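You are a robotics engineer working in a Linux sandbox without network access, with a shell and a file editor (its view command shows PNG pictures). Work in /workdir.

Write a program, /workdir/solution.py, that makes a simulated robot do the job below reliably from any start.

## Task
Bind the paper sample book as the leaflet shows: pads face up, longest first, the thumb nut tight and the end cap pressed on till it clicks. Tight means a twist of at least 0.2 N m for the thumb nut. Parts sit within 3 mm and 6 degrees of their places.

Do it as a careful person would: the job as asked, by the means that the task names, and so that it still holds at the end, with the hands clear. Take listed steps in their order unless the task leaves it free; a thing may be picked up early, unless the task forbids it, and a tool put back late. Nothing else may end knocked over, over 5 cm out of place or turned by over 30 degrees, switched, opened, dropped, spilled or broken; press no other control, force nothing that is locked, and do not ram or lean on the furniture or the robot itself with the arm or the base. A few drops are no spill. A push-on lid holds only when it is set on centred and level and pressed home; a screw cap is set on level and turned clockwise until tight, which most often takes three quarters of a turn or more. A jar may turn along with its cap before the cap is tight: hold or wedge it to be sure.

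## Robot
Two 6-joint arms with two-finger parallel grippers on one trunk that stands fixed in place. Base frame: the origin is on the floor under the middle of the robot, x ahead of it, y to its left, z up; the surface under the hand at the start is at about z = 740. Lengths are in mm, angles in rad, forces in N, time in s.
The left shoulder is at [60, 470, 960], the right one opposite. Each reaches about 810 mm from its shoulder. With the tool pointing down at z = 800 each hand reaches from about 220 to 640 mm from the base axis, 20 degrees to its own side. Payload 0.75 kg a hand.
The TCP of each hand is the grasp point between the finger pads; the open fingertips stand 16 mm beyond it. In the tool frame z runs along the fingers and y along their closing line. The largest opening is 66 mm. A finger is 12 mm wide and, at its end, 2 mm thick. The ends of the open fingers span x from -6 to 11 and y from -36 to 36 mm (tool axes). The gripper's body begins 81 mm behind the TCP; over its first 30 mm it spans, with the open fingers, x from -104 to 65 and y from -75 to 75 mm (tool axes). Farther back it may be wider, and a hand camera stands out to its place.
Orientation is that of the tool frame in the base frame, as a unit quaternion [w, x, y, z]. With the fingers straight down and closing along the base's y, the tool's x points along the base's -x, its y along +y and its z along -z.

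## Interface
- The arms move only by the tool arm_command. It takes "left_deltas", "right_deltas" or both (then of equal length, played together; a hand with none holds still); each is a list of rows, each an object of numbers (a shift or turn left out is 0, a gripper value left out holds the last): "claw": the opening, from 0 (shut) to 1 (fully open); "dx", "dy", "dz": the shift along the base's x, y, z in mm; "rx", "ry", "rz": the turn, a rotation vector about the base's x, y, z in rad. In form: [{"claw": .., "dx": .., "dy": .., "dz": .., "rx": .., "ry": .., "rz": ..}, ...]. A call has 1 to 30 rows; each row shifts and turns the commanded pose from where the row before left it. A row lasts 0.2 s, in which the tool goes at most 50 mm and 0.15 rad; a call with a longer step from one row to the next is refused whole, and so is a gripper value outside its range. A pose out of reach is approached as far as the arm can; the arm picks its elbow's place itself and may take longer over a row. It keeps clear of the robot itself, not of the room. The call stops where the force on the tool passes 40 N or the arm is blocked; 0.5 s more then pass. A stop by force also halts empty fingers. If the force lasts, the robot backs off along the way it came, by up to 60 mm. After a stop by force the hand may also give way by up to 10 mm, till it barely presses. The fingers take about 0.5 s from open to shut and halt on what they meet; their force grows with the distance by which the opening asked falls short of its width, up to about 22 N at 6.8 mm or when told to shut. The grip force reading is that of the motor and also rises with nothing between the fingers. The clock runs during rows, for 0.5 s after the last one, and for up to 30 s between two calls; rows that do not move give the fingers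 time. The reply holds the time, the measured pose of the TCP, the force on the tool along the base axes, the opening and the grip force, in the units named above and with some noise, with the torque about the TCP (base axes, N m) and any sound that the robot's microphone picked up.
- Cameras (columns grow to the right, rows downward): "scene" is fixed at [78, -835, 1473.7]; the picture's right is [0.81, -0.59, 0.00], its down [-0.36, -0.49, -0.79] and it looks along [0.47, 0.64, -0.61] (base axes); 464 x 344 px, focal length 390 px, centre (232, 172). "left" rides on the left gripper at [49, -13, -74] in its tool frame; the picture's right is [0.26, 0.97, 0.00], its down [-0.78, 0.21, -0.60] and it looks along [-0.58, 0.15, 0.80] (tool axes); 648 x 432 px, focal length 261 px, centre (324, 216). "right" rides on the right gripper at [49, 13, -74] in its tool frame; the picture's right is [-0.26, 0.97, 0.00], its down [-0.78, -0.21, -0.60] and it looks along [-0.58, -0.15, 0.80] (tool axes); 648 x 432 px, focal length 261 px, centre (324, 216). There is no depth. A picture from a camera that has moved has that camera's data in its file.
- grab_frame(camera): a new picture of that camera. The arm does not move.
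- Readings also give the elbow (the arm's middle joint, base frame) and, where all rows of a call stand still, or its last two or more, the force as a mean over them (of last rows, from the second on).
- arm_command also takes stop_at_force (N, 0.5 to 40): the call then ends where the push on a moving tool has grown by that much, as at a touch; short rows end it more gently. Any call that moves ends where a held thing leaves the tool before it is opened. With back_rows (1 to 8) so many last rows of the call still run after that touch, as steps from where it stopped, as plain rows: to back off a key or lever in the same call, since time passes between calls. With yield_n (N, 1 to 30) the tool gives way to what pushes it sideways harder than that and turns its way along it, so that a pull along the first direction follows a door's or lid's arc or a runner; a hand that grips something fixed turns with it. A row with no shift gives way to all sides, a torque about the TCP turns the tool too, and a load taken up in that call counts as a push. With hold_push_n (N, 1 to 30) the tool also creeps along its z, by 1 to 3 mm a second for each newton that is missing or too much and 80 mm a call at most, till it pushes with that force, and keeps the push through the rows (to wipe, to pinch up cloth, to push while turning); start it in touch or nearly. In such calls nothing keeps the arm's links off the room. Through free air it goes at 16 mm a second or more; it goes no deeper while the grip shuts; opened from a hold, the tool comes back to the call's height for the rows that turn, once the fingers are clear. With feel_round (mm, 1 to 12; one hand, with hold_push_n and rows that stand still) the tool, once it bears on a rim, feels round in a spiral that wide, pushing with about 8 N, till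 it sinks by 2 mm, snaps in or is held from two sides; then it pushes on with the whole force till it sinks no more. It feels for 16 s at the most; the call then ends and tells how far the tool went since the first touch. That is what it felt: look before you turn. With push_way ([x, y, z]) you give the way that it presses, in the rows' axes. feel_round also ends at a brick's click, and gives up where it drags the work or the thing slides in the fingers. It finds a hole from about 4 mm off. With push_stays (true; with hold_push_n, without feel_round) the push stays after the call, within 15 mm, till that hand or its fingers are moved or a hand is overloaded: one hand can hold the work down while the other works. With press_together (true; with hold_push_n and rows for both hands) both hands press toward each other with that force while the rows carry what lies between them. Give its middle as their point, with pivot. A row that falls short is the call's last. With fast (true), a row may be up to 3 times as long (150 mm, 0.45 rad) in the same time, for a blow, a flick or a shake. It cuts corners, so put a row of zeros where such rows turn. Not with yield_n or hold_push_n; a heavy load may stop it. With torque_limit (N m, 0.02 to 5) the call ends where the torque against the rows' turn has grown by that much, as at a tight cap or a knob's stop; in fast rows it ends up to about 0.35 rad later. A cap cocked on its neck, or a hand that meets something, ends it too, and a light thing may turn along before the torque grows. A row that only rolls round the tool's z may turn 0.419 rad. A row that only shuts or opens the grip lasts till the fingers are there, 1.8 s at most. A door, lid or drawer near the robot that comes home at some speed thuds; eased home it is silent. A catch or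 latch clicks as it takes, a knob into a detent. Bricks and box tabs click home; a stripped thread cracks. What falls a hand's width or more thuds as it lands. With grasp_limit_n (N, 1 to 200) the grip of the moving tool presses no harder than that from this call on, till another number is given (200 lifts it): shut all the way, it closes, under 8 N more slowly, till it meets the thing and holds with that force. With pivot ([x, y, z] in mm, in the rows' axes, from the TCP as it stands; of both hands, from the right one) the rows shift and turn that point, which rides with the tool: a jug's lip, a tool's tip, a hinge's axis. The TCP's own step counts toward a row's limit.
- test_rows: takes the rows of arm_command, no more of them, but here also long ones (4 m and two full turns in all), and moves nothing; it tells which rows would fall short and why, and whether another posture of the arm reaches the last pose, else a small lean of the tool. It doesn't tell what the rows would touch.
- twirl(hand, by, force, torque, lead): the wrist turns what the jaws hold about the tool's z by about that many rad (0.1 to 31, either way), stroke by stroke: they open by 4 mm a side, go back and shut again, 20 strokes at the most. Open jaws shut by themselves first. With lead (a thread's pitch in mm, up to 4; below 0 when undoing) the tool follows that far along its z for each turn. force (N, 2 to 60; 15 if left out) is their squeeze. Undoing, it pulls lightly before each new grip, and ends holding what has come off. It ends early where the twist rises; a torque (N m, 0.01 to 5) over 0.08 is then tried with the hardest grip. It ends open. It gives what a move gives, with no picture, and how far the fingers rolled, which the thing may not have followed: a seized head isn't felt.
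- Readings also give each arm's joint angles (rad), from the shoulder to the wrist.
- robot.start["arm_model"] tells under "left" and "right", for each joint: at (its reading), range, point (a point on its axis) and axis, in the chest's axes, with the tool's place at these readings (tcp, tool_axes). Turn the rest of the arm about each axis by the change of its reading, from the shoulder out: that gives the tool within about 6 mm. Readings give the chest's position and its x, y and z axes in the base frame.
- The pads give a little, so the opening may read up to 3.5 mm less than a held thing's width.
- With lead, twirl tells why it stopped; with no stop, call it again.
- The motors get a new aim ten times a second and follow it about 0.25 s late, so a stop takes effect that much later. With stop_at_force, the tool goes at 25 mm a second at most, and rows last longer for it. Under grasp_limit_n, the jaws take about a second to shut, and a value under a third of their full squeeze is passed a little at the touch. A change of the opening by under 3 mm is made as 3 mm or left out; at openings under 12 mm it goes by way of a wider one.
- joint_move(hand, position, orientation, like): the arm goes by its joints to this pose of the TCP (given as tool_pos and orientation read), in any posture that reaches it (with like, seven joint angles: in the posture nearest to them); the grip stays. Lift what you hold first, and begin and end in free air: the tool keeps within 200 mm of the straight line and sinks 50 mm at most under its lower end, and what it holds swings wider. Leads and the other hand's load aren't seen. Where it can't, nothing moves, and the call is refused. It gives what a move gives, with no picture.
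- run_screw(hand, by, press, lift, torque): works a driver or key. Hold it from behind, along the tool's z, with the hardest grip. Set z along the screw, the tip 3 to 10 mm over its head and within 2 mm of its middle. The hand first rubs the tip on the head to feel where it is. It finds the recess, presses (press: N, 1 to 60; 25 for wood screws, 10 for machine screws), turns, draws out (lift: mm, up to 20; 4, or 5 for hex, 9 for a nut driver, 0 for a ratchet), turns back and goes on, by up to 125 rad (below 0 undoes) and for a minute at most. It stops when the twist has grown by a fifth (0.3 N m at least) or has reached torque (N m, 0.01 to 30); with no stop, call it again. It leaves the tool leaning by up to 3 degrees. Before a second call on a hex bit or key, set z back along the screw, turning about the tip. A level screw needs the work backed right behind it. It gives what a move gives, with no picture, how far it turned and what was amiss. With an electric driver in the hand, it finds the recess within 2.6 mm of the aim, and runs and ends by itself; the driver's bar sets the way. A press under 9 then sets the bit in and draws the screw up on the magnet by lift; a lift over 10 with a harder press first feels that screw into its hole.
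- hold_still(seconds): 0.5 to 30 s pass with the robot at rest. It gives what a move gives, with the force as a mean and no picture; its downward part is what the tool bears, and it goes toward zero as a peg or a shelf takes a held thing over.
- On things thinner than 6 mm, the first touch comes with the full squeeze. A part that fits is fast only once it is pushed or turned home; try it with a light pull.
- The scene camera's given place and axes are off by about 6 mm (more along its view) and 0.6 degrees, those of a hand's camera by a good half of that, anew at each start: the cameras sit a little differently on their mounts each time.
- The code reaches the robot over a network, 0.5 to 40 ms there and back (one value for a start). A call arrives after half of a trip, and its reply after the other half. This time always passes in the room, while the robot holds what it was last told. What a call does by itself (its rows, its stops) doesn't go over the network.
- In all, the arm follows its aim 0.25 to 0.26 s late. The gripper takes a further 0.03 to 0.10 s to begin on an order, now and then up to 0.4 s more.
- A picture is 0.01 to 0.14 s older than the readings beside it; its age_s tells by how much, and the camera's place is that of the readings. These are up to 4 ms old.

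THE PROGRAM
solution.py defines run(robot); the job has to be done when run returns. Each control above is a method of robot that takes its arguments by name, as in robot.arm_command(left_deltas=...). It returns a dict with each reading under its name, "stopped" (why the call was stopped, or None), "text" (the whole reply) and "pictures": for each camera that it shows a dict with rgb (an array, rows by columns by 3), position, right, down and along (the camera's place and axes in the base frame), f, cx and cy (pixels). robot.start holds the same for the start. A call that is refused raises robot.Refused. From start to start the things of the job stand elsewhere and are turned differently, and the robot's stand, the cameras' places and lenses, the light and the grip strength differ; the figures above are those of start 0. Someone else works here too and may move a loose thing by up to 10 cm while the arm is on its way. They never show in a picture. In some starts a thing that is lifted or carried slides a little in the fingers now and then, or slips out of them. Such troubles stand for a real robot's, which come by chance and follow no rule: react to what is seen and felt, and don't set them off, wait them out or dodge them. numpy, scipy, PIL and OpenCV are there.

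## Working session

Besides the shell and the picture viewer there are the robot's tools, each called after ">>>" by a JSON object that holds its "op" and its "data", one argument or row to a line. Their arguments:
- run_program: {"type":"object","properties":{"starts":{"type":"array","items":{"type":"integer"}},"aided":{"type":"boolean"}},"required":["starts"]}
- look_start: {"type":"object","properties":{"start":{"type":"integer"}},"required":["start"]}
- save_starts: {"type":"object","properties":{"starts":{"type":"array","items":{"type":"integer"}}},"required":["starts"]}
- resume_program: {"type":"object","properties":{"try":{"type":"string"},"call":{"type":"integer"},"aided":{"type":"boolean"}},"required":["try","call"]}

Start 0 reads:
time_s: 0.0
left_tool_pos: [338.9, 102.5, 1004.1]
left_orientation: [-0.004, 0.001, 1.0, 0.006]
left_force: [0.2, 0.4, 0.2]
left_ft_torque: [0.02, -0.02, -0.01]
left_grip_width: 66.0
left_grasp_force: 0.1
left_joint angles: [0.922, 0.374, 0.0, 1.244, 0.0, 1.539, 0.92]
left_elbow: [159.2, 338.7, 1218.0]
right_tool_pos: [291.8, -201.1, 1123.6]
right_orientation: [-0.002, -0.002, 1.0, -0.004]
right_force: [-0.1, -0.2, -0.3]
right_ft_torque: [-0.09, -0.01, -0.01]
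right_grip_width: 66.0
right_grasp_force: 0.2
right_joint angles: [0.86, 0.014, 0.0, 1.342, -0.002, 1.796, 0.857]
right_elbow: [102.1, -421.9, 1258.9]
chest position: [0.2, 0.2, 960.0]
chest axes: [[1.0, 0.0004, 0.0], [-0.0004, 1.0, 0.0], [0.0, 0.0, 1.0]]
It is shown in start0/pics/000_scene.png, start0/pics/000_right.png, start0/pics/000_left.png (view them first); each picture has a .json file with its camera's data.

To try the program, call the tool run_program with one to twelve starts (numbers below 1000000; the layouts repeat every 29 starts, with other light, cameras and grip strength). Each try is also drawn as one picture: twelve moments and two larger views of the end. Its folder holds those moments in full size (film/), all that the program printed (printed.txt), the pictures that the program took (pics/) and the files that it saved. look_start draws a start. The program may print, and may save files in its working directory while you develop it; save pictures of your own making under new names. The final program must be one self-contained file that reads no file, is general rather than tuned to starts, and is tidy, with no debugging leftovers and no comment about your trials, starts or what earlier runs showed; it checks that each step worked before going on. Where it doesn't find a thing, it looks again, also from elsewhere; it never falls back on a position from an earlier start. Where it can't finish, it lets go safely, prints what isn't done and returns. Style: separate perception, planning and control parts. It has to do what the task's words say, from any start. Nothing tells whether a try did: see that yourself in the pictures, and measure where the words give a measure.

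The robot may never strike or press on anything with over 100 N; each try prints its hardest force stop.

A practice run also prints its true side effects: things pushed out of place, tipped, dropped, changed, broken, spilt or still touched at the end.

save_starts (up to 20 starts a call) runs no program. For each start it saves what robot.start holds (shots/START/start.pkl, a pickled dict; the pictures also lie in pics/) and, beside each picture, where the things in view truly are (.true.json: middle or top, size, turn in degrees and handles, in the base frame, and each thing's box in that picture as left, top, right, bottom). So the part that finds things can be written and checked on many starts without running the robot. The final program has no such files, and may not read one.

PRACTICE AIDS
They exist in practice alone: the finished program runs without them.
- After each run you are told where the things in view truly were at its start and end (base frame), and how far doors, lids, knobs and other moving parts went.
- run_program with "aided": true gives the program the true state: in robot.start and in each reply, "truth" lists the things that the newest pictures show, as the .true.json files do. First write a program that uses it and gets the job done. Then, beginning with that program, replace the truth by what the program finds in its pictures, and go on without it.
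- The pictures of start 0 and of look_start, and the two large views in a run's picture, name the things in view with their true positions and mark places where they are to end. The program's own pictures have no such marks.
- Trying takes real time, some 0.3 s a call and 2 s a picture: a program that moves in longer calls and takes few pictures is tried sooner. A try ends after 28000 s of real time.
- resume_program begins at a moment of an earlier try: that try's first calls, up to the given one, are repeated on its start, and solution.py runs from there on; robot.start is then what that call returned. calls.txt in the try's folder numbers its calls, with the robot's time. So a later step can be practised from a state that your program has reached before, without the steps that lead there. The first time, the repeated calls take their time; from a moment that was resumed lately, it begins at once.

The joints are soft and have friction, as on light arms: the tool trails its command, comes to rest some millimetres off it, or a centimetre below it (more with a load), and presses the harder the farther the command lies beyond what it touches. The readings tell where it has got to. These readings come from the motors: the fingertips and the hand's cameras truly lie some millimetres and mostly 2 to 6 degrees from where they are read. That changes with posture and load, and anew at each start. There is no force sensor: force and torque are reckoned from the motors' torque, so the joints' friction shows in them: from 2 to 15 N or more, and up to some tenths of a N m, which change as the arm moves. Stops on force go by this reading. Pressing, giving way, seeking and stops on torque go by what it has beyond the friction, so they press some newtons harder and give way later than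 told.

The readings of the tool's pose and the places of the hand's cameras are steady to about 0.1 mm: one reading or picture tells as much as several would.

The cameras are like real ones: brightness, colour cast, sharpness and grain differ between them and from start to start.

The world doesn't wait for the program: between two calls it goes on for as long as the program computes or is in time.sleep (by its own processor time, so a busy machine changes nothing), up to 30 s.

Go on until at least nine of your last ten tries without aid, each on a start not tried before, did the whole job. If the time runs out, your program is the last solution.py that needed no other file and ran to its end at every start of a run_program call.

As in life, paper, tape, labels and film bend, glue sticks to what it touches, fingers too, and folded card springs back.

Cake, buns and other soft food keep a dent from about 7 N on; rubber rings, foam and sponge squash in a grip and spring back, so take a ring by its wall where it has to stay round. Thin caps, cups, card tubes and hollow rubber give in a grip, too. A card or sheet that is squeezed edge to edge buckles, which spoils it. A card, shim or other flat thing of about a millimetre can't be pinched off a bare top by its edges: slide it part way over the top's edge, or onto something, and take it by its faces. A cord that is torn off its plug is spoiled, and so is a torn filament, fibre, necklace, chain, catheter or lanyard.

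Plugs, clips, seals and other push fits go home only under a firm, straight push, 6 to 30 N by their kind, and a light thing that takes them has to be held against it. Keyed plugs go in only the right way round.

```bash
cd /workdir; ls -laR . | head -60; for f in start0/pics/*.json; do echo $f; cat $f; echo; done; nproc; free -g; python3 --version
```

```text
.:
total 16
drwxr-xr-x  4 agent agent 4096 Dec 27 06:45 .
drwxr-xr-x 22 root  root  4096 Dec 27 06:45 ..
drwxr-xr-x  2 agent agent 4096 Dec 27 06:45 pics
drwxr-xr-x  3 agent agent 4096 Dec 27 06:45 start0

./pics:
total 8
drwxr-xr-x 2 agent agent 4096 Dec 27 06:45 .
drwxr-xr-x 4 agent agent 4096 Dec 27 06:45 ..

./start0:
total 12
drwxr-xr-x 3 agent agent 4096 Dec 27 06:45 .
drwxr-xr-x 4 agent agent 4096 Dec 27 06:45 ..
drwxr-xr-x 2 agent agent 4096 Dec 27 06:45 pics

./start0/pics:
total 1052
drwxr-xr-x 2 agent agent   4096 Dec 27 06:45 .
drwxr-xr-x 3 agent agent   4096 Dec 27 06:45 ..
-rw-r--r-- 1 agent agent    195 Jan  1  1970 000_left.json
-rw-r--r-- 1 agent agent 406194 Jan  1  1970 000_left.png
-rw-r--r-- 1 agent agent    198 Jan  1  1970 000_right.json
-rw-r--r-- 1 agent agent 411272 Jan  1  1970 000_right.png
-rw-r--r-- 1 agent agent    194 Jan  1  1970 000_scene.json
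-rw-r--r-- 1 agent agent 232377 Jan  1  1970 000_scene.png
start0/pics/000_left.json
{"position": [290.8, 88.0, 1078.2], "right": [-0.2551, 0.9668, 0.0134], "down": [0.7801, 0.1976, 0.5936], "along": [0.5713, 0.1619, -0.8046], "f": 260.9, "cx": 324.0, "cy": 216.0, "age_s": 0.019}
start0/pics/000_right.json
{"position": [243.8, -187.8, 1198.9], "right": [0.2529, 0.9675, -0.0096], "down": [0.7784, -0.1976, 0.5958], "along": [0.5746, -0.1582, -0.803], "f": 260.9, "cx": 324.0, "cy": 216.0, "age_s": 0.039}
start0/pics/000_scene.json
{"position": [78.0, -835.0, 1473.7], "right": [0.808, -0.5892, 0.0], "down": [-0.3596, -0.493, -0.7922], "along": [0.4668, 0.6401, -0.6102], "f": 390.1, "cx": 232.0, "cy": 172.0, "age_s": 0.046}
2
               total        used        free      shared  buff/cache   available
Mem:               3           0           3           0           0           3
Swap:              0           0           0
Python 3.13.15
```

View /workdir/start0/pics/000_scene.png

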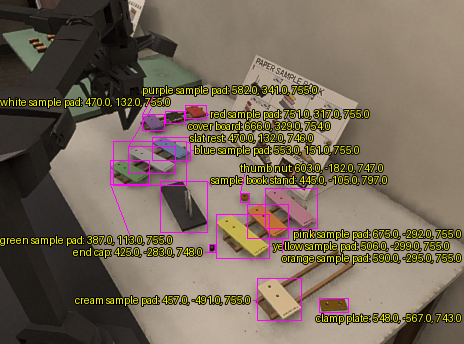

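View /workdir/start0/pics/000_left.png

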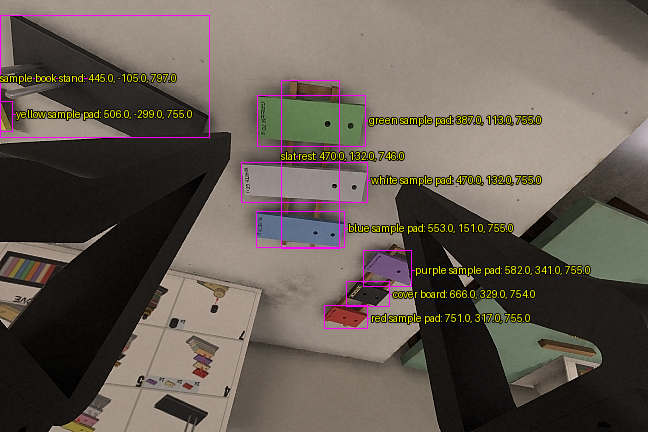

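View /workdir/start0/pics/000_right.png

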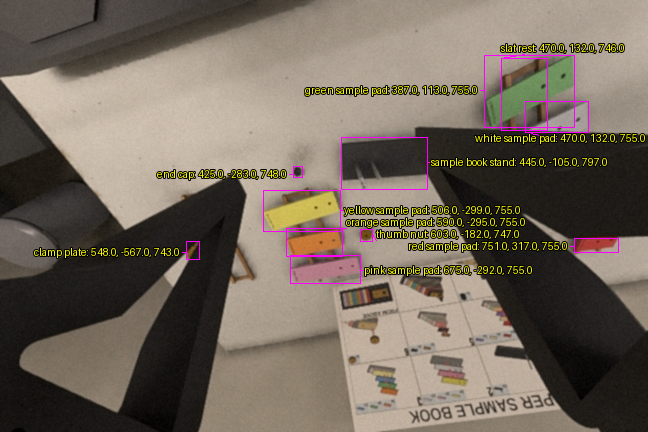

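>>> {"op": "save_starts", "data": {
  "starts": [0,1,2,3,4,5,6,7,8,9,10,11,12,13,14]
}}

```text
shots/0: start.pkl, pics/000_scene.true.json, pics/000_right.true.json, pics/000_left.true.json
shots/1: start.pkl, pics/000_scene.true.json, pics/000_right.true.json, pics/000_left.true.json
shots/2: start.pkl, pics/000_scene.true.json, pics/000_right.true.json, pics/000_left.true.json
shots/3: start.pkl, pics/000_scene.true.json, pics/000_right.true.json, pics/000_left.true.json
shots/4: start.pkl, pics/000_scene.true.json, pics/000_right.true.json, pics/000_left.true.json
shots/5: start.pkl, pics/000_scene.true.json, pics/000_right.true.json, pics/000_left.true.json
shots/6: start.pkl, pics/000_scene.true.json, pics/000_right.true.json, pics/000_left.true.json
shots/7: start.pkl, pics/000_scene.true.json, pics/000_right.true.json, pics/000_left.true.json
shots/8: start.pkl, pics/000_scene.true.json, pics/000_right.true.json, pics/000_left.true.json
shots/9: start.pkl, pics/000_scene.true.json, pics/000_right.true.json, pics/000_left.true.json
shots/10: start.pkl, pics/000_scene.true.json, pics/000_right.true.json, pics/000_left.true.json
shots/11: start.pkl, pics/000_scene.true.json, pics/000_right.true.json, pics/000_left.true.json
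shots/12: start.pkl, pics/000_scene.true.json, pics/000_right.true.json, pics/000_left.true.json
shots/13: start.pkl, pics/000_scene.true.json, pics/000_right.true.json, pics/000_left.true.json
shots/14: start.pkl, pics/000_scene.true.json, pics/000_right.true.json, pics/000_left.true.json
```

>>> {"op": "look_start", "data": {
  "start": 1
}}

```text
time_s: 0.0
left_tool_pos: [345.4, 77.1, 1003.6]
left_orientation: [-0.003, 0.0, 1.0, 0.007]
left_force: [0.3, -0.3, 0.0]
left_ft_torque: [0.01, 0.01, 0.02]
left_grip_width: 65.9
left_grasp_force: 0.0
left_joint angles: [0.942, 0.468, 0.0, 1.094, -0.002, 1.595, 0.941]
left_elbow: [171.0, 316.9, 1201.1]
right_tool_pos: [355.3, -220.8, 1061.9]
right_orientation: [-0.003, -0.002, 1.0, -0.004]
right_force: [-1.3, 0.7, -0.4]
right_ft_torque: [-0.09, -0.01, 0.0]
right_grip_width: 65.9
right_grasp_force: 0.1
right_joint angles: [0.702, 0.098, 0.0, 1.443, 0.0, 1.611, 0.696]
right_elbow: [127.9, -413.1, 1252.8]
chest position: [0.1, 0.1, 959.8]
chest axes: [[1.0, 0.0, 0.0], [0.0, 1.0, 0.0], [0.0, 0.0, 1.0]]
pictures: runs/002_start1/pics/000_scene.png, runs/002_start1/pics/000_right.png, runs/002_start1/pics/000_left.png
```

>>> {"op": "save_starts", "data": {
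  "starts": [15,16,17,18,19,20,21,22,23,24,25,26,27,28]
}}

```text
shots/15: start.pkl, pics/000_scene.true.json, pics/000_right.true.json, pics/000_left.true.json
shots/16: start.pkl, pics/000_scene.true.json, pics/000_right.true.json, pics/000_left.true.json
shots/17: start.pkl, pics/000_scene.true.json, pics/000_right.true.json, pics/000_left.true.json
shots/18: start.pkl, pics/000_scene.true.json, pics/000_right.true.json, pics/000_left.true.json
shots/19: start.pkl, pics/000_scene.true.json, pics/000_right.true.json, pics/000_left.true.json
shots/20: start.pkl, pics/000_scene.true.json, pics/000_right.true.json, pics/000_left.true.json
shots/21: start.pkl, pics/000_scene.true.json, pics/000_right.true.json, pics/000_left.true.json
shots/22: start.pkl, pics/000_scene.true.json, pics/000_right.true.json, pics/000_left.true.json
shots/23: start.pkl, pics/000_scene.true.json, pics/000_right.true.json, pics/000_left.true.json
shots/24: start.pkl, pics/000_scene.true.json, pics/000_right.true.json, pics/000_left.true.json
shots/25: start.pkl, pics/000_scene.true.json, pics/000_right.true.json, pics/000_left.true.json
shots/26: start.pkl, pics/000_scene.true.json, pics/000_right.true.json, pics/000_left.true.json
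shots/27: start.pkl, pics/000_scene.true.json, pics/000_right.true.json, pics/000_left.true.json
shots/28: start.pkl, pics/000_scene.true.json, pics/000_right.true.json, pics/000_left.true.json
```

```bash
cd /workdir; ls shots/0 shots/0/pics; cat shots/0/pics/000_scene.true.json; echo; python3 -c "
import pickle
s=pickle.load(open('shots/0/start.pkl','rb'))
for k,v in s.items():
    if k=='pictures':
        for c,p in v.items(): print(c,{a:(b if a!='rgb' else b.shape) for a,b in p.items()})
    else: print(k,repr(v))
"
```

```text
shots/0:
pics
start.pkl

shots/0/pics:
000_left.json
000_left.png
000_left.true.json
000_right.json
000_right.png
000_right.true.json
000_scene.json
000_scene.png
000_scene.true.json
{"time_s": 0.0, "things": [{"name": "sample book stand", "centre": [445.0, -105.0, 797.0], "size": [190.0, 70.0, 114.0], "yaw": 80.0, "tilt": 0, "foot_top_z": [740.0, 854.0], "box": [160, 181, 207, 232]}, {"name": "white sample pad", "centre": [470.0, 132.0, 755.0], "size": [168.0, 48.0, 7.0], "yaw": -74.0, "tilt": 0, "foot_top_z": [752.0, 759.0], "box": [128, 146, 175, 173]}, {"name": "pink sample pad", "centre": [675.0, -292.0, 755.0], "size": [157.0, 48.0, 7.0], "yaw": -92.0, "tilt": 0, "foot_top_z": [752.0, 759.0], "box": [265, 188, 317, 228]}, {"name": "yellow sample pad", "centre": [506.0, -299.0, 755.0], "size": [146.0, 48.0, 7.0], "yaw": -86.0, "tilt": 0, "foot_top_z": [752.0, 759.0], "box": [216, 214, 269, 258]}, {"name": "blue sample pad", "centre": [553.0, 151.0, 755.0], "size": [135.0, 48.0, 7.0], "yaw": -79.0, "tilt": 0, "foot_top_z": [752.0, 759.0], "box": [152, 137, 190, 160]}, {"name": "green sample pad", "centre": [387.0, 113.0, 755.0], "size": [124.0, 48.0, 7.0], "yaw": -74.0, "tilt": 0, "foot_top_z": [752.0, 759.0], "box": [110, 160, 149, 184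]}, {"name": "orange sample pad", "centre": [590.0, -295.0, 755.0], "size": [113.0, 48.0, 7.0], "yaw": -92.0, "tilt": 0, "foot_top_z": [752.0, 759.0], "box": [247, 204, 288, 238]}, {"name": "purple sample pad", "centre": [582.0, 341.0, 755.0], "size": [102.0, 48.0, 7.0], "yaw": -96.0, "tilt": 0, "foot_top_z": [752.0, 759.0], "box": [142, 114, 164, 130]}, {"name": "cream sample pad", "centre": [457.0, -491.0, 755.0], "size": [91.0, 48.0, 7.0], "yaw": -93.0, "tilt": 0, "foot_top_z": [752.0, 759.0], "box": [257, 278, 301, 320]}, {"name": "red sample pad", "centre": [751.0, 317.0, 755.0], "size": [80.0, 48.0, 7.0], "yaw": -95.0, "tilt": 0, "foot_top_z": [752.0, 759.0], "box": [185, 105, 206, 118]}, {"name": "cover board", "centre": [666.0, 329.0, 754.0], "size": [70.0, 48.0, 5.0], "yaw": -95.0, "tilt": 0, "foot_top_z": [752.0, 757.0], "box": [165, 111, 184, 123]}, {"name": "clamp plate", "centre": [548.0, -567.0, 743.0], "size": [56.0, 26.0, 6.0], "yaw": -32.0, "tilt": 0, "foot_top_z": [740.0, 746.0], "box": [319, 298, 348, 312]}, {"name": "thumb nut", "centre": [603.0, -182.0, 747.0], "size": [26.0, 26.0, 14.0], "yaw": 75.0, "tilt": 0, "foot_top_z": [740.0, 754.0], "box": [240, 193, 249, 202]}, {"name": "end cap", "centre": [425.0, -283.0, 748.0], "size": [15.0, 15.0, 16.0], "yaw": -155.0, "tilt": 0, "foot_top_z": [740.0, 756.0], "box": [209, 244, 215, 252]}, {"name": "slat rest", "centre": [470.0, 132.0, 746.0], "size": [56.0, 250.0, 12.0], "yaw": -77.0, "tilt": 0, "foot_top_z": [740.0, 752.0], "box": [113, 141, 186, 185]}]}
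stopped None
text 'time_s: 0.0\nleft_tool_pos: [338.9, 102.5, 1004.1]\nleft_orientation: [-0.004, 0.001, 1.0, 0.006]\nleft_force: [0.2, 0.4, 0.2]\nleft_ft_torque: [0.02, -0.02, -0.01]\nleft_grip_width: 66.0\nleft_grasp_force: 0.1\nleft_joint angles: [0.922, 0.374, 0.0, 1.244, 0.0, 1.539, 0.92]\nleft_elbow: [159.2, 338.7, 1218.0]\nright_tool_pos: [291.8, -201.1, 1123.6]\nright_orientation: [-0.002, -0.002, 1.0, -0.004]\nright_force: [-0.1, -0.2, -0.3]\nright_ft_torque: [-0.09, -0.01, -0.01]\nright_grip_width: 66.0\nright_grasp_force: 0.2\nright_joint angles: [0.86, 0.014, 0.0, 1.342, -0.002, 1.796, 0.857]\nright_elbow: [102.1, -421.9, 1258.9]\nchest position: [0.2, 0.2, 960.0]\nchest axes: [[1.0, 0.0004, 0.0], [-0.0004, 1.0, 0.0], [0.0, 0.0, 1.0]]'
time_s 0.0
left_tool_pos [338.9, 102.5, 1004.1]
left_orientation [-0.004, 0.001, 1.0, 0.006]
left_force [0.2, 0.4, 0.2]
left_ft_torque [0.02, -0.02, -0.01]
left_grip_width 66.0
left_grasp_force 0.1
left_joint angles [0.922, 0.374, 0.0, 1.244, 0.0, 1.539, 0.92]
left_elbow [159.2, 338.7, 1218.0]
right_tool_pos [291.8, -201.1, 1123.6]
right_orientation [-0.002, -0.002, 1.0, -0.004]
right_force [-0.1, -0.2, -0.3]
right_ft_torque [-0.09, -0.01, -0.01]
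right_grip_width 66.0
right_grasp_force 0.2
right_joint angles [0.86, 0.014, 0.0, 1.342, -0.002, 1.796, 0.857]
right_elbow [102.1, -421.9, 1258.9]
chest position [0.2, 0.2, 960.0]
chest axes [[1.0, 0.0004, 0.0], [-0.0004, 1.0, 0.0], [0.0, 0.0, 1.0]]
scene {'position': array([  78. , -835. , 1473.7]), 'right': array([ 0.808 , -0.5892,  0.    ]), 'down': array([-0.3596, -0.493 , -0.7922]), 'along': array([ 0.4668,  0.6401, -0.6102]), 'f': 390.1, 'cx': 232.0, 'cy': 172.0, 'age_s': 0.046, 'rgb': (344, 464, 3)}
right {'position': array([ 243.8, -187.8, 1198.9]), 'right': array([ 0.2529,  0.9675, -0.0096]), 'down': array([ 0.7784, -0.1976,  0.5958]), 'along': array([ 0.5746, -0.1582, -0.803 ]), 'f': 260.9, 'cx': 324.0, 'cy': 216.0, 'age_s': 0.039, 'rgb': (432, 648, 3)}
left {'position': array([ 290.8,   88. , 1078.2]), 'right': array([-0.2551,  0.9668,  0.0134]), 'down': array([0.7801, 0.1976, 0.5936]), 'along': array([ 0.5713,  0.1619, -0.8046]), 'f': 260.9, 'cx': 324.0, 'cy': 216.0, 'age_s': 0.019, 'rgb': (432, 648, 3)}
arm_model {'left': {'at': [0.92171, 0.37263, 0.0, 1.24512, 0.0, 1.53868, 0.91944], 'range': [[-3.05433, 3.05433], [-1.81514, 1.22173], [0.0, 0.0], [0.03491, 3.10669], [-3.05433, 3.05433], [-1.8326, 2.19911], [-3.05433, 3.05433]], 'point': [[60.0, 470.0, -48.0], [60.0, 470.0, 0.0], [60.0, 470.0, 0.0], [159.5, 338.8, 257.7], [280.3, 179.6, 248.3], [340.7, 100.0, 243.6], [339.7, 101.3, 138.9]], 'axis': [[0.0, 0.0, -1.0], [0.7967, 0.6044, 0.0], [0.0, 0.0, 0.0], [0.7967, 0.6044, 0.0], [-0.6037, 0.7958, 0.0471], [0.7967, 0.6044, 0.0], [0.009, -0.012, 0.9999]], 'slides': [False, False, False, False, False, False, False], 'tcp': [338.9, 102.4, 43.9], 'tool_axes': [[-1.0, 0.0015, 0.0082], [0.0016, 0.9999, 0.0119], [-0.0082, 0.012, -0.9999]]}, 'right': {'at': [0.86062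, 0.01361, 0.0, 1.34146, -0.00209, 1.79664, 0.85696], 'range': [[-3.05433, 3.05433], [-1.81514, 1.22173], [0.0, 0.0], [0.03491, 3.10669], [-3.05433, 3.05433], [-1.8326, 2.19911], [-3.05433, 3.05433]], 'point': [[60.0, -470.0, -48.1], [60.0, -470.0, 0.0], [60.0, -470.0, 0.0], [101.5, -421.8, 299.2], [228.9, -273.6, 342.0], [292.5, -199.6, 363.4], [292.0, -200.5, 258.7]], 'axis': [[0.0, 0.0, 1.0], [-0.7583, 0.652, 0.0], [0.0, 0.0, 0.0], [-0.7583, 0.652, 0.0], [0.6368, 0.7407, 0.2141], [-0.758, 0.6523, -0.002], [-0.005, -0.0089, -0.9999]], 'slides': [False, False, False, False, False, False, False], 'tcp': [291.6, -201.3, 163.7], 'tool_axes': [[-1.0, -0.0025, 0.0042], [-0.0025, 1.0, -0.0089], [-0.0042, -0.0089, -1.0]]}}
```

View /workdir/runs/002_start1/pics/000_scene.png

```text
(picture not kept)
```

```bash
cd /workdir; mkdir -p dev; cat > dev/truths.py <<'E'
import json,pickle,glob
def truth(s):
    d={}
    rests=[]
    for c in ('scene','left','right'):
        for t in json.load(open(f'/workdir/shots/{s}/pics/000_{c}.true.json'))['things']:
            if t['name']=='slat rest':
                if not any(r['centre']==t['centre'] for r in rests): rests.append(t)
            else:
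                d.setdefault(t['name'],t).setdefault('cams',[]).append(c[0])
    return d,rests
if __name__=='__main__':
  for s in range(29):
    d,r=truth(s)
    st=pickle.load(open(f'/workdir/shots/{s}/start.pkl','rb'))
    print('== ',s,st['left_tool_pos'],st['right_tool_pos'],st['pictures']['scene']['position'],st['pictures']['scene']['f'],st['pictures']['left']['f'],st['pictures']['right']['f'])
    print('  '+'; '.join(f"{n.split()[0]}{int(t['size'][0])} {t['centre'][0]:.0f},{t['centre'][1]:.0f},{t['centre'][2]:.0f} {t['yaw']:.0f}"+('' if not t['tilt'] else f" T{t['tilt']}")+' '+''.join(t['cams']) for n,t in d.items()))
E
python3 dev/truths.py
```

```text
==  0 [338.9, 102.5, 1004.1] [291.8, -201.1, 1123.6] [  78.  -835.  1473.7] 390.1 260.9 260.9
  sample190 445,-105,797 80 slr; white168 470,132,755 -74 slr; pink157 675,-292,755 -92 slr; yellow146 506,-299,755 -86 slr; blue135 553,151,755 -79 slr; green124 387,113,755 -74 slr; orange113 590,-295,755 -92 slr; purple102 582,341,755 -96 slr; cream91 457,-491,755 -93 slr; red80 751,317,755 -95 slr; cover70 666,329,754 -95 slr; clamp56 548,-567,743 -32 slr; thumb26 603,-182,747 75 slr; end15 425,-283,748 -155 slr
==  1 [345.4, 77.1, 1003.6] [355.3, -220.8, 1061.9] [   71.9 -1068.5  1793.3] 472.6 260.9 260.9
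  sample190 456,-201,797 174 slr; white168 521,17,755 -79 slr; pink157 662,-407,755 -94 slr; yellow146 492,-407,755 -88 slr; blue135 605,28,755 -84 slr; green124 437,5,755 -79 slr; orange113 577,-407,755 -94 slr; purple102 388,202,755 -74 slr; cream91 458,-584,755 -111 slr; red80 553,243,755 -73 slr; cover70 470,223,754 -73 slr; clamp56 386,-427,743 -142 slr; thumb26 645,172,747 82 slr; end15 624,-121,748 103 slr
==  2 [287.4, 37.2, 1066.6] [349.3, -229.8, 1034.7] [ 250.9  690.8 1610.7] 375.4 260.9 260.9
  sample190 467,-72,797 4 slr; white168 518,105,755 -105 slr; pink157 670,-286,755 -82 slr; yellow146 504,-321,755 -76 slr; blue135 599,78,755 -110 slr; green124 437,132,755 -105 slr; orange113 587,-303,755 -82 slr; purple102 421,320,755 -58 slr; cream91 415,-487,755 -98 slr; red80 569,405,755 -57 slr; cover70 495,362,754 -57 slr; clamp56 662,-504,743 -97 slr; thumb26 585,-204,747 29 slr; end15 598,-156,748 -93 slr
==  3 [269.0, 108.4, 1082.1] [322.0, -147.7, 1005.2] [ 261.5  732.2 1602.5] 338.8 260.9 260.9
  sample190 565,-16,797 -178 slr; white168 471,169,755 -69 slr; pink157 657,-236,755 -107 slr; yellow146 492,-199,755 -101 slr; blue135 552,195,755 -74 slr; green124 390,142,755 -69 slr; orange113 574,-217,755 -107 slr; purple102 420,453,755 -117 slr; cream91 553,-411,755 -85 slr; red80 569,371,755 -116 slr; cover70 494,412,754 -116 slr; clamp56 334,-486,743 75 slr; thumb26 328,5,747 41 slr; end15 576,49,748 -115 slr
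==  4 [290.0, -5.6, 1002.9] [305.8, -373.3, 1136.7] [ 172.  -963.3 1412.6] 367.4 260.9 260.9
  sample190 434,-246,797 173 slr; white168 473,44,755 -116 slr; pink157 671,-423,755 -93 slr; yellow146 501,-426,755 -87 slr; blue135 548,3,755 -121 slr; green124 399,85,755 -116 slr; orange113 586,-425,755 -93 slr; purple102 391,224,755 -89 slr; cream91 449,-597,755 -105 slr; red80 561,220,755 -88 slr; cover70 476,222,754 -88 slr; clamp56 323,-481,743 -46 slr; thumb26 623,-147,747 -17 slr
==  5 [340.7, 96.5, 1004.5] [267.2, -114.0, 1085.0] [ 111.1 -651.6 1672.3] 442.3 260.9 260.9
  sample190 420,-56,797 18 slr; white168 572,114,755 -91 slr; pink157 660,-265,755 -102 slr; yellow146 492,-241,755 -96 slr; blue135 657,108,755 -96 slr; green124 488,120,755 -91 slr; orange113 576,-253,755 -102 slr; purple102 486,259,755 -88 slr; cream91 602,-459,755 -97 slr; red80 656,259,755 -87 slr; cover70 571,259,754 -87 slr; clamp56 768,-468,755 30 slr; thumb26 393,55,747 -43 slr; end15 661,-66,748 -118 slr
==  6 [260.4, 128.3, 1077.8] [315.4, -160.6, 1074.5] [ 295.4  605.7 1663.3] 372.1 260.9 260.9
  sample190 562,43,797 1 slr; white168 595,197,755 -85 slr; pink157 609,-182,755 -80 slr; yellow146 444,-223,755 -74 slr; blue135 680,201,755 -90 slr; green124 510,193,755 -85 slr; orange113 526,-203,755 -80 slr; purple102 483,398,755 -102 slr; cream91 515,-444,755 -73 slr; red80 647,356,755 -101 slr; cover70 565,377,754 -101 slr; clamp56 634,-442,750 -163 T30 slr; thumb26 456,-44,747 -64 slr; end15 395,8,748 -32 slr
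==  7 [288.5, 29.5, 1047.0] [389.0, -357.6, 1098.9] [ -402.3 -1073.9  2172.6] 472.6 260.9 260.9
  sample190 483,-128,797 -92 slr; white168 544,98,755 -73 slr; pink157 583,-330,755 -99 slr; yellow146 413,-317,755 -93 slr; blue135 627,118,755 -78 slr; green124 462,78,755 -73 slr; orange113 498,-323,755 -99 slr; purple102 367,282,755 -98 slr; cream91 452,-482,755 -94 slr; red80 534,251,755 -97 slr; cover70 451,267,754 -97 slr; clamp56 553,-638,743 160 slr; thumb26 595,-183,747 69 slr
==  8 [286.8, 44.6, 1042.7] [290.5, -203.5, 1113.4] [ 178.  -915.6 1425. ] 406.0 260.9 260.9
  sample190 385,-135,797 135 slr; white168 555,50,755 -85 slr; pink157 674,-346,755 -95 slr; yellow146 504,-342,755 -89 slr; blue135 640,53,755 -90 slr; green124 470,47,755 -85 slr; orange113 589,-344,755 -95 slr; purple102 447,210,755 -93 slr; cream91 561,-525,755 -111 slr; red80 617,196,755 -92 slr; cover70 532,203,754 -92 slr; clamp56 349,-327,743 -31 slr; thumb26 626,-119,747 -23 slr; end15 631,-196,748 -51 slr
==  9 [271.0, 104.6, 1073.6] [315.9, -159.9, 1043.4] [ 183.2 -829.3 1421.4] 361.2 260.9 260.9
  sample190 439,-43,797 162 slr; white168 590,162,755 -87 slr; pink157 552,-212,755 -68 slr; yellow146 398,-286,755 -62 slr; blue135 675,162,755 -92 slr; green124 505,161,755 -87 slr; orange113 475,-249,755 -68 slr; purple102 447,341,755 -74 slr; cream91 421,-447,755 -98 slr; red80 612,382,755 -73 slr; cover70 530,362,754 -73 slr; clamp56 667,-145,743 69 slr; thumb26 600,-44,747 24 slr; end15 595,23,748 -102 slr
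==  10 [351.3, 40.8, 1003.4] [356.8, -278.7, 1051.4] [ -114.5 -1183.1  1567.8] 472.6 260.9 260.9
  sample190 350,-144,797 -96 slr; white168 476,30,755 -96 slr; pink157 604,-354,755 -99 slr; yellow146 435,-338,755 -93 slr; blue135 560,17,755 -101 slr; green124 392,44,755 -96 slr; orange113 519,-346,755 -99 slr; purple102 526,204,755 -93 slr; cream91 490,-540,755 -112 slr; red80 695,191,755 -92 slr; cover70 610,198,754 -92 slr; clamp56 572,-175,743 -113 slr; thumb26 628,-86,747 166 slr
==  11 [336.0, 112.3, 1004.9] [356.7, -218.4, 1052.0] [-119.9  594.  1920.3] 472.6 260.9 260.9
  sample190 415,-20,797 168 slr; white168 547,178,755 -93 slr; pink157 646,-266,755 -102 slr; yellow146 478,-241,755 -96 slr; blue135 631,169,755 -98 slr; green124 462,188,755 -93 slr; orange113 562,-254,755 -102 slr; purple102 447,340,755 -79 slr; cream91 546,-412,755 -89 slr; red80 615,367,755 -78 slr; cover70 531,353,754 -78 slr; clamp56 328,-237,743 -148 slr; thumb26 611,-89,747 -153 slr; end15 631,-36,748 134 slr
==  12 [286.9, 45.3, 1065.8] [321.3, -267.9, 1097.3] [  31.7 -855.7 1428.1] 472.6 260.9 260.9
  sample190 393,-106,797 147 slr; white168 460,87,755 -77 slr; pink157 619,-344,755 -111 slr; yellow146 457,-294,755 -105 slr; blue135 544,102,755 -82 slr; green124 377,73,755 -77 slr; orange113 538,-319,755 -111 slr; purple102 500,268,755 -62 slr; cream91 598,-549,755 -76 slr; red80 654,342,755 -61 slr; cover70 577,305,754 -61 slr; clamp56 779,-485,753 -9 T13 slr; thumb26 675,-130,747 -30 slr; end15 350,-446,748 140 slr
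==  13 [347.2, 66.8, 1003.7] [352.1, -227.0, 1085.5] [ 187.8 -983.  1437.7] 361.8 260.9 260.9
  sample190 513,-78,797 -9 slr; white168 482,90,755 -91 slr; pink157 599,-334,755 -89 slr; yellow146 430,-348,755 -83 slr; blue135 567,85,755 -96 slr; green124 398,96,755 -91 slr; orange113 515,-341,755 -89 slr; purple102 555,264,755 -92 slr; cream91 446,-595,755 -76 slr; red80 724,253,755 -91 slr; cover70 640,258,754 -91 slr; clamp56 609,-524,755 138 slr; thumb26 692,-185,747 65 slr; end15 524,-469,748 61 slr
==  14 [337.3, 107.7, 1028.2] [285.7, -209.3, 1130.1] [ 236.9 -888.7 1526.4] 352.4 260.9 260.9
  sample190 526,-144,797 4 slr; white168 547,119,755 -78 slr; pink157 674,-276,755 -92 slr; yellow146 504,-283,755 -86 slr; blue135 631,133,755 -83 slr; green124 463,105,755 -78 slr; orange113 589,-280,755 -92 slr; purple102 537,280,755 -84 slr; cream91 525,-557,755 -58 slr; red80 707,293,755 -83 slr; cover70 622,286,754 -83 slr; clamp56 304,-330,743 28 slr; thumb26 555,-40,747 8 slr; end15 362,-110,748 -139 slr
==  15 [354.0, 12.4, 1003.0] [395.9, -341.7, 1075.0] [ 221.4 -909.  1425.8] 365.4 260.9 260.9
  sample190 373,-104,797 15 slr; white168 518,82,755 -109 slr; pink157 633,-339,755 -93 slr; yellow146 463,-341,755 -87 slr; blue135 597,50,755 -114 slr; green124 440,115,755 -109 slr; orange113 548,-340,755 -93 slr; purple102 527,322,755 -112 slr; cream91 498,-521,755 -101 slr; red80 681,252,755 -111 slr; cover70 604,287,754 -111 slr; clamp56 346,-499,743 -13 slr; thumb26 676,-220,747 -158 slr; end15 402,-193,748 -79 slr
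==  16 [349.4, 60.0, 1026.7] [369.4, -370.1, 1086.1] [  26.6 -914.6 1476.9] 429.4 260.9 260.9
  sample190 459,-233,797 -162 slr; white168 508,-61,755 -84 slr; pink157 615,-406,755 -93 slr; yellow146 445,-409,755 -87 slr; blue135 593,-56,755 -89 slr; green124 423,-65,755 -84 slr; orange113 530,-407,755 -93 slr; purple102 485,200,755 -85 slr; cream91 546,-615,755 -71 slr; red80 654,209,755 -84 slr; cover70 569,205,754 -84 slr; clamp56 443,-669,743 23 slr; thumb26 427,68,747 69 slr; end15 364,-436,748 77 slr
==  17 [354.3, 3.4, 1002.4] [336.5, -248.7, 1111.5] [  131.9 -1048.5  1795.9] 472.6 260.9 260.9
  sample190 572,-164,797 -6 slr; white168 502,45,755 -84 slr; pink157 672,-395,755 -94 slr; yellow146 502,-395,755 -88 slr; blue135 586,50,755 -89 slr; green124 417,40,755 -84 slr; orange113 587,-395,755 -94 slr; purple102 411,212,755 -88 slr; cream91 571,-551,755 -89 slr; red80 581,212,755 -87 slr; cover70 496,212,754 -87 slr; clamp56 329,-308,743 178 slr; thumb26 445,-121,747 174 slr; end15 367,-443,748 -78 slr
==  18 [332.4, 122.8, 1040.4] [323.2, -144.4, 1004.0] [ 172.9  476.8 1710.7] 383.4 260.9 260.9
  sample190 497,-19,797 -84 slr; white168 574,196,755 -92 slr; pink157 670,-244,755 -87 slr; yellow146 501,-264,755 -81 slr; blue135 659,189,755 -97 slr; green124 490,203,755 -92 slr; orange113 585,-254,755 -87 slr; purple102 478,401,755 -86 slr; cream91 455,-437,755 -95 slr; red80 648,406,755 -85 slr; cover70 563,403,754 -85 slr; clamp56 658,-400,750 -137 T14 slr; thumb26 295,-62,747 73 slr; end15 579,-71,748 113 slr
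==  19 [337.0, 108.3, 1004.0] [374.1, -186.5, 1005.5] [ 205.6 -889.  1425.8] 358.5 260.9 260.9
  sample190 414,-15,797 -101 slr; white168 587,185,755 -87 slr; pink157 568,-269,755 -91 slr; yellow146 398,-276,755 -85 slr; blue135 672,185,755 -92 slr; green124 502,185,755 -87 slr; orange113 483,-273,755 -91 slr; cream91 495,-506,755 -59 slr; red80 699,356,755 -100 slr; cover70 616,374,754 -100 slr; clamp56 561,-101,743 -87 slr; thumb26 528,66,747 -52 slr
==  20 [285.1, 56.9, 1061.6] [359.5, -214.3, 1065.6] [ 174.1  416.2 1663.8] 403.1 260.9 260.9
  sample190 464,-125,797 -22 slr; white168 471,83,755 -92 slr; pink157 652,-304,755 -98 slr; yellow146 483,-292,755 -92 slr; blue135 555,76,755 -97 slr; green124 386,91,755 -92 slr; orange113 568,-298,755 -98 slr; purple102 475,257,755 -81 slr; cream91 471,-497,755 -111 slr; red80 644,278,755 -80 slr; cover70 559,268,754 -80 slr; clamp56 544,-471,750 89 T14 slr; thumb26 604,-84,747 -20 slr; end15 341,-318,748 -82 slr
==  21 [345.3, 76.1, 1035.2] [311.1, -169.2, 1108.6] [ 289.6 -772.1 1485.8] 338.2 260.9 260.9
  sample190 515,-53,797 -93 slr; white168 565,158,755 -90 slr; pink157 575,-284,755 -93 slr; yellow146 405,-287,755 -87 slr; blue135 650,153,755 -95 slr; green124 480,162,755 -90 slr; orange113 490,-285,755 -93 slr; purple102 466,345,755 -101 slr; cream91 427,-431,755 -99 slr; red80 631,306,755 -100 slr; cover70 548,326,754 -100 slr; clamp56 703,-319,743 7 slr; thumb26 605,-46,747 95 slr; end15 443,-142,748 -159 slr
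==  22 [289.9, 18.2, 1071.4] [360.6, -390.0, 1134.0] [  242.3 -1013.4  1512.2] 383.4 260.9 260.9
  sample190 395,-235,797 165 slr; white168 501,23,755 -102 slr; pink157 654,-405,755 -95 slr; yellow146 484,-403,755 -89 slr; blue135 582,0,755 -107 slr; green124 419,45,755 -102 slr; orange113 569,-404,755 -95 slr; purple102 462,237,755 -78 slr; cream91 611,-555,755 -93 slr; red80 629,266,755 -77 slr; cover70 546,251,754 -77 slr; clamp56 656,-642,743 154 slr; thumb26 654,-149,747 -70 slr; end15 396,-319,748 -36 slr
==  23 [286.9, 43.1, 1073.4] [340.9, -242.7, 1079.4] [-4.0000e-01 -1.1343e+03  1.6600e+03] 472.6 260.9 260.9
  sample190 426,-155,797 48 slr; white168 534,75,755 -98 slr; pink157 663,-376,755 -97 slr; yellow146 494,-367,755 -91 slr; blue135 617,59,755 -103 slr; green124 450,92,755 -98 slr; orange113 578,-372,755 -97 slr; purple102 505,243,755 -90 slr; cream91 407,-542,755 -84 slr; red80 675,237,755 -89 slr; cover70 590,240,754 -89 slr; clamp56 599,-246,743 144 slr; thumb26 699,-257,747 20 slr
==  24 [324.5, 141.7, 1005.3] [298.0, -191.7, 1118.5] [  99.9 -844.  1443. ] 392.8 260.9 260.9
  sample190 622,-47,797 73 slr; white168 587,173,755 -80 slr; pink157 602,-279,755 -104 slr; yellow146 434,-249,755 -98 slr; blue135 671,184,755 -85 slr; green124 502,162,755 -80 slr; orange113 518,-264,755 -104 slr; purple102 455,366,755 -63 slr; cream91 406,-461,755 -92 slr; red80 609,439,755 -62 slr; cover70 532,403,754 -62 slr; clamp56 674,-486,743 -18 slr; thumb26 506,-84,747 -6 slr; end15 383,-49,748 -12 slr
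==  25 [354.0, 15.3, 1002.3] [293.9, -338.7, 1107.6] [-302.3 -909.6 1855.9] 472.6 260.9 260.9
  sample190 417,-205,797 115 slr; white168 471,2,755 -85 slr; pink157 592,-434,755 -100 slr; yellow146 424,-415,755 -94 slr; blue135 556,5,755 -90 slr; green124 386,0,755 -85 slr; orange113 508,-425,755 -100 slr; purple102 451,250,755 -90 slr; cream91 493,-562,755 -94 slr; red80 620,245,755 -89 slr; cover70 536,248,754 -89 slr; clamp56 625,-679,743 -52 slr; thumb26 647,-207,747 117 slr
==  26 [336.6, 109.7, 1003.6] [291.0, -201.5, 1110.9] [  33.1 -771.9 1425.1] 426.7 260.9 260.9
  sample190 454,-70,797 -89 slr; white168 553,147,755 -75 slr; pink157 645,-273,755 -79 slr; yellow146 481,-318,755 -73 slr; blue135 636,165,755 -80 slr; green124 470,129,755 -75 slr; orange113 563,-296,755 -79 slr; purple102 517,317,755 -82 slr; cream91 484,-458,755 -91 slr; red80 686,335,755 -81 slr; cover70 601,326,754 -81 slr; clamp56 367,-392,743 -40 slr; thumb26 546,-145,747 -155 slr; end15 558,-97,748 -137 slr
==  27 [288.0, 32.6, 1055.9] [333.9, -252.4, 1074.0] [ 276.4 -794.  1667.2] 307.5 260.9 260.9
  sample190 552,-150,797 75 slr; white168 577,76,755 -63 slr; pink157 610,-368,755 -96 slr; yellow146 440,-362,755 -90 slr; blue135 655,110,755 -68 slr; green124 499,42,755 -63 slr; orange113 525,-365,755 -96 slr; purple102 516,243,755 -69 slr; cream91 401,-571,755 -92 slr; red80 676,300,755 -68 slr; cover70 596,272,754 -68 slr; clamp56 551,-586,753 -159 T28 slr; thumb26 408,-119,747 39 slr; end15 441,-247,748 -26 slr
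==  28 [289.9, 12.1, 1046.2] [467.4, -373.6, 1031.4] [  92.   445.8 1626.1] 345.2 260.9 260.9
  sample190 439,-171,797 170 slr; white168 502,59,755 -108 slr; pink157 676,-358,755 -101 slr; yellow146 508,-338,755 -95 slr; blue135 582,28,755 -113 slr; green124 423,89,755 -108 slr; orange113 592,-348,755 -101 slr; purple102 385,295,755 -107 slr; cream91 393,-507,755 -104 slr; red80 546,239,755 -106 slr; cover70 465,267,754 -106 slr; clamp56 321,-334,743 91 slr; thumb26 581,-128,747 -96 slr; end15 416,-88,748 98 slr
```

```bash
cd /workdir; cat > dev/mont.py <<'E'
import sys
from PIL import Image
def mont(files,out,cols=2,scale=1.0):
    ims=[Image.open(f).convert('RGB') for f in files]
    ims=[i.resize((int(i.width*scale),int(i.height*scale)),Image.LANCZOS) for i in ims]
    w=max(i.width for i in ims);h=max(i.height for i in ims)
    rows=(len(ims)+cols-1)//cols
    M=Image.new('RGB',(w*cols,h*rows))
    for k,i in enumerate(ims): M.paste(i,((k%cols)*w,(k//cols)*h))
    M.save(out)
if __name__=='__main__':
    mont(sys.argv[4:],sys.argv[1],int(sys.argv[2]),float(sys.argv[3]))
E
mkdir -p v; python3 dev/mont.py v/a.png 3 1.3 shots/{0,2,3,6,7,12,18,24,27}/pics/000_scene.png; python3 dev/mont.py v/b.png 2 1.4 shots/{3,18,19,28}/pics/000_right.png
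```

```text
(no output)
```

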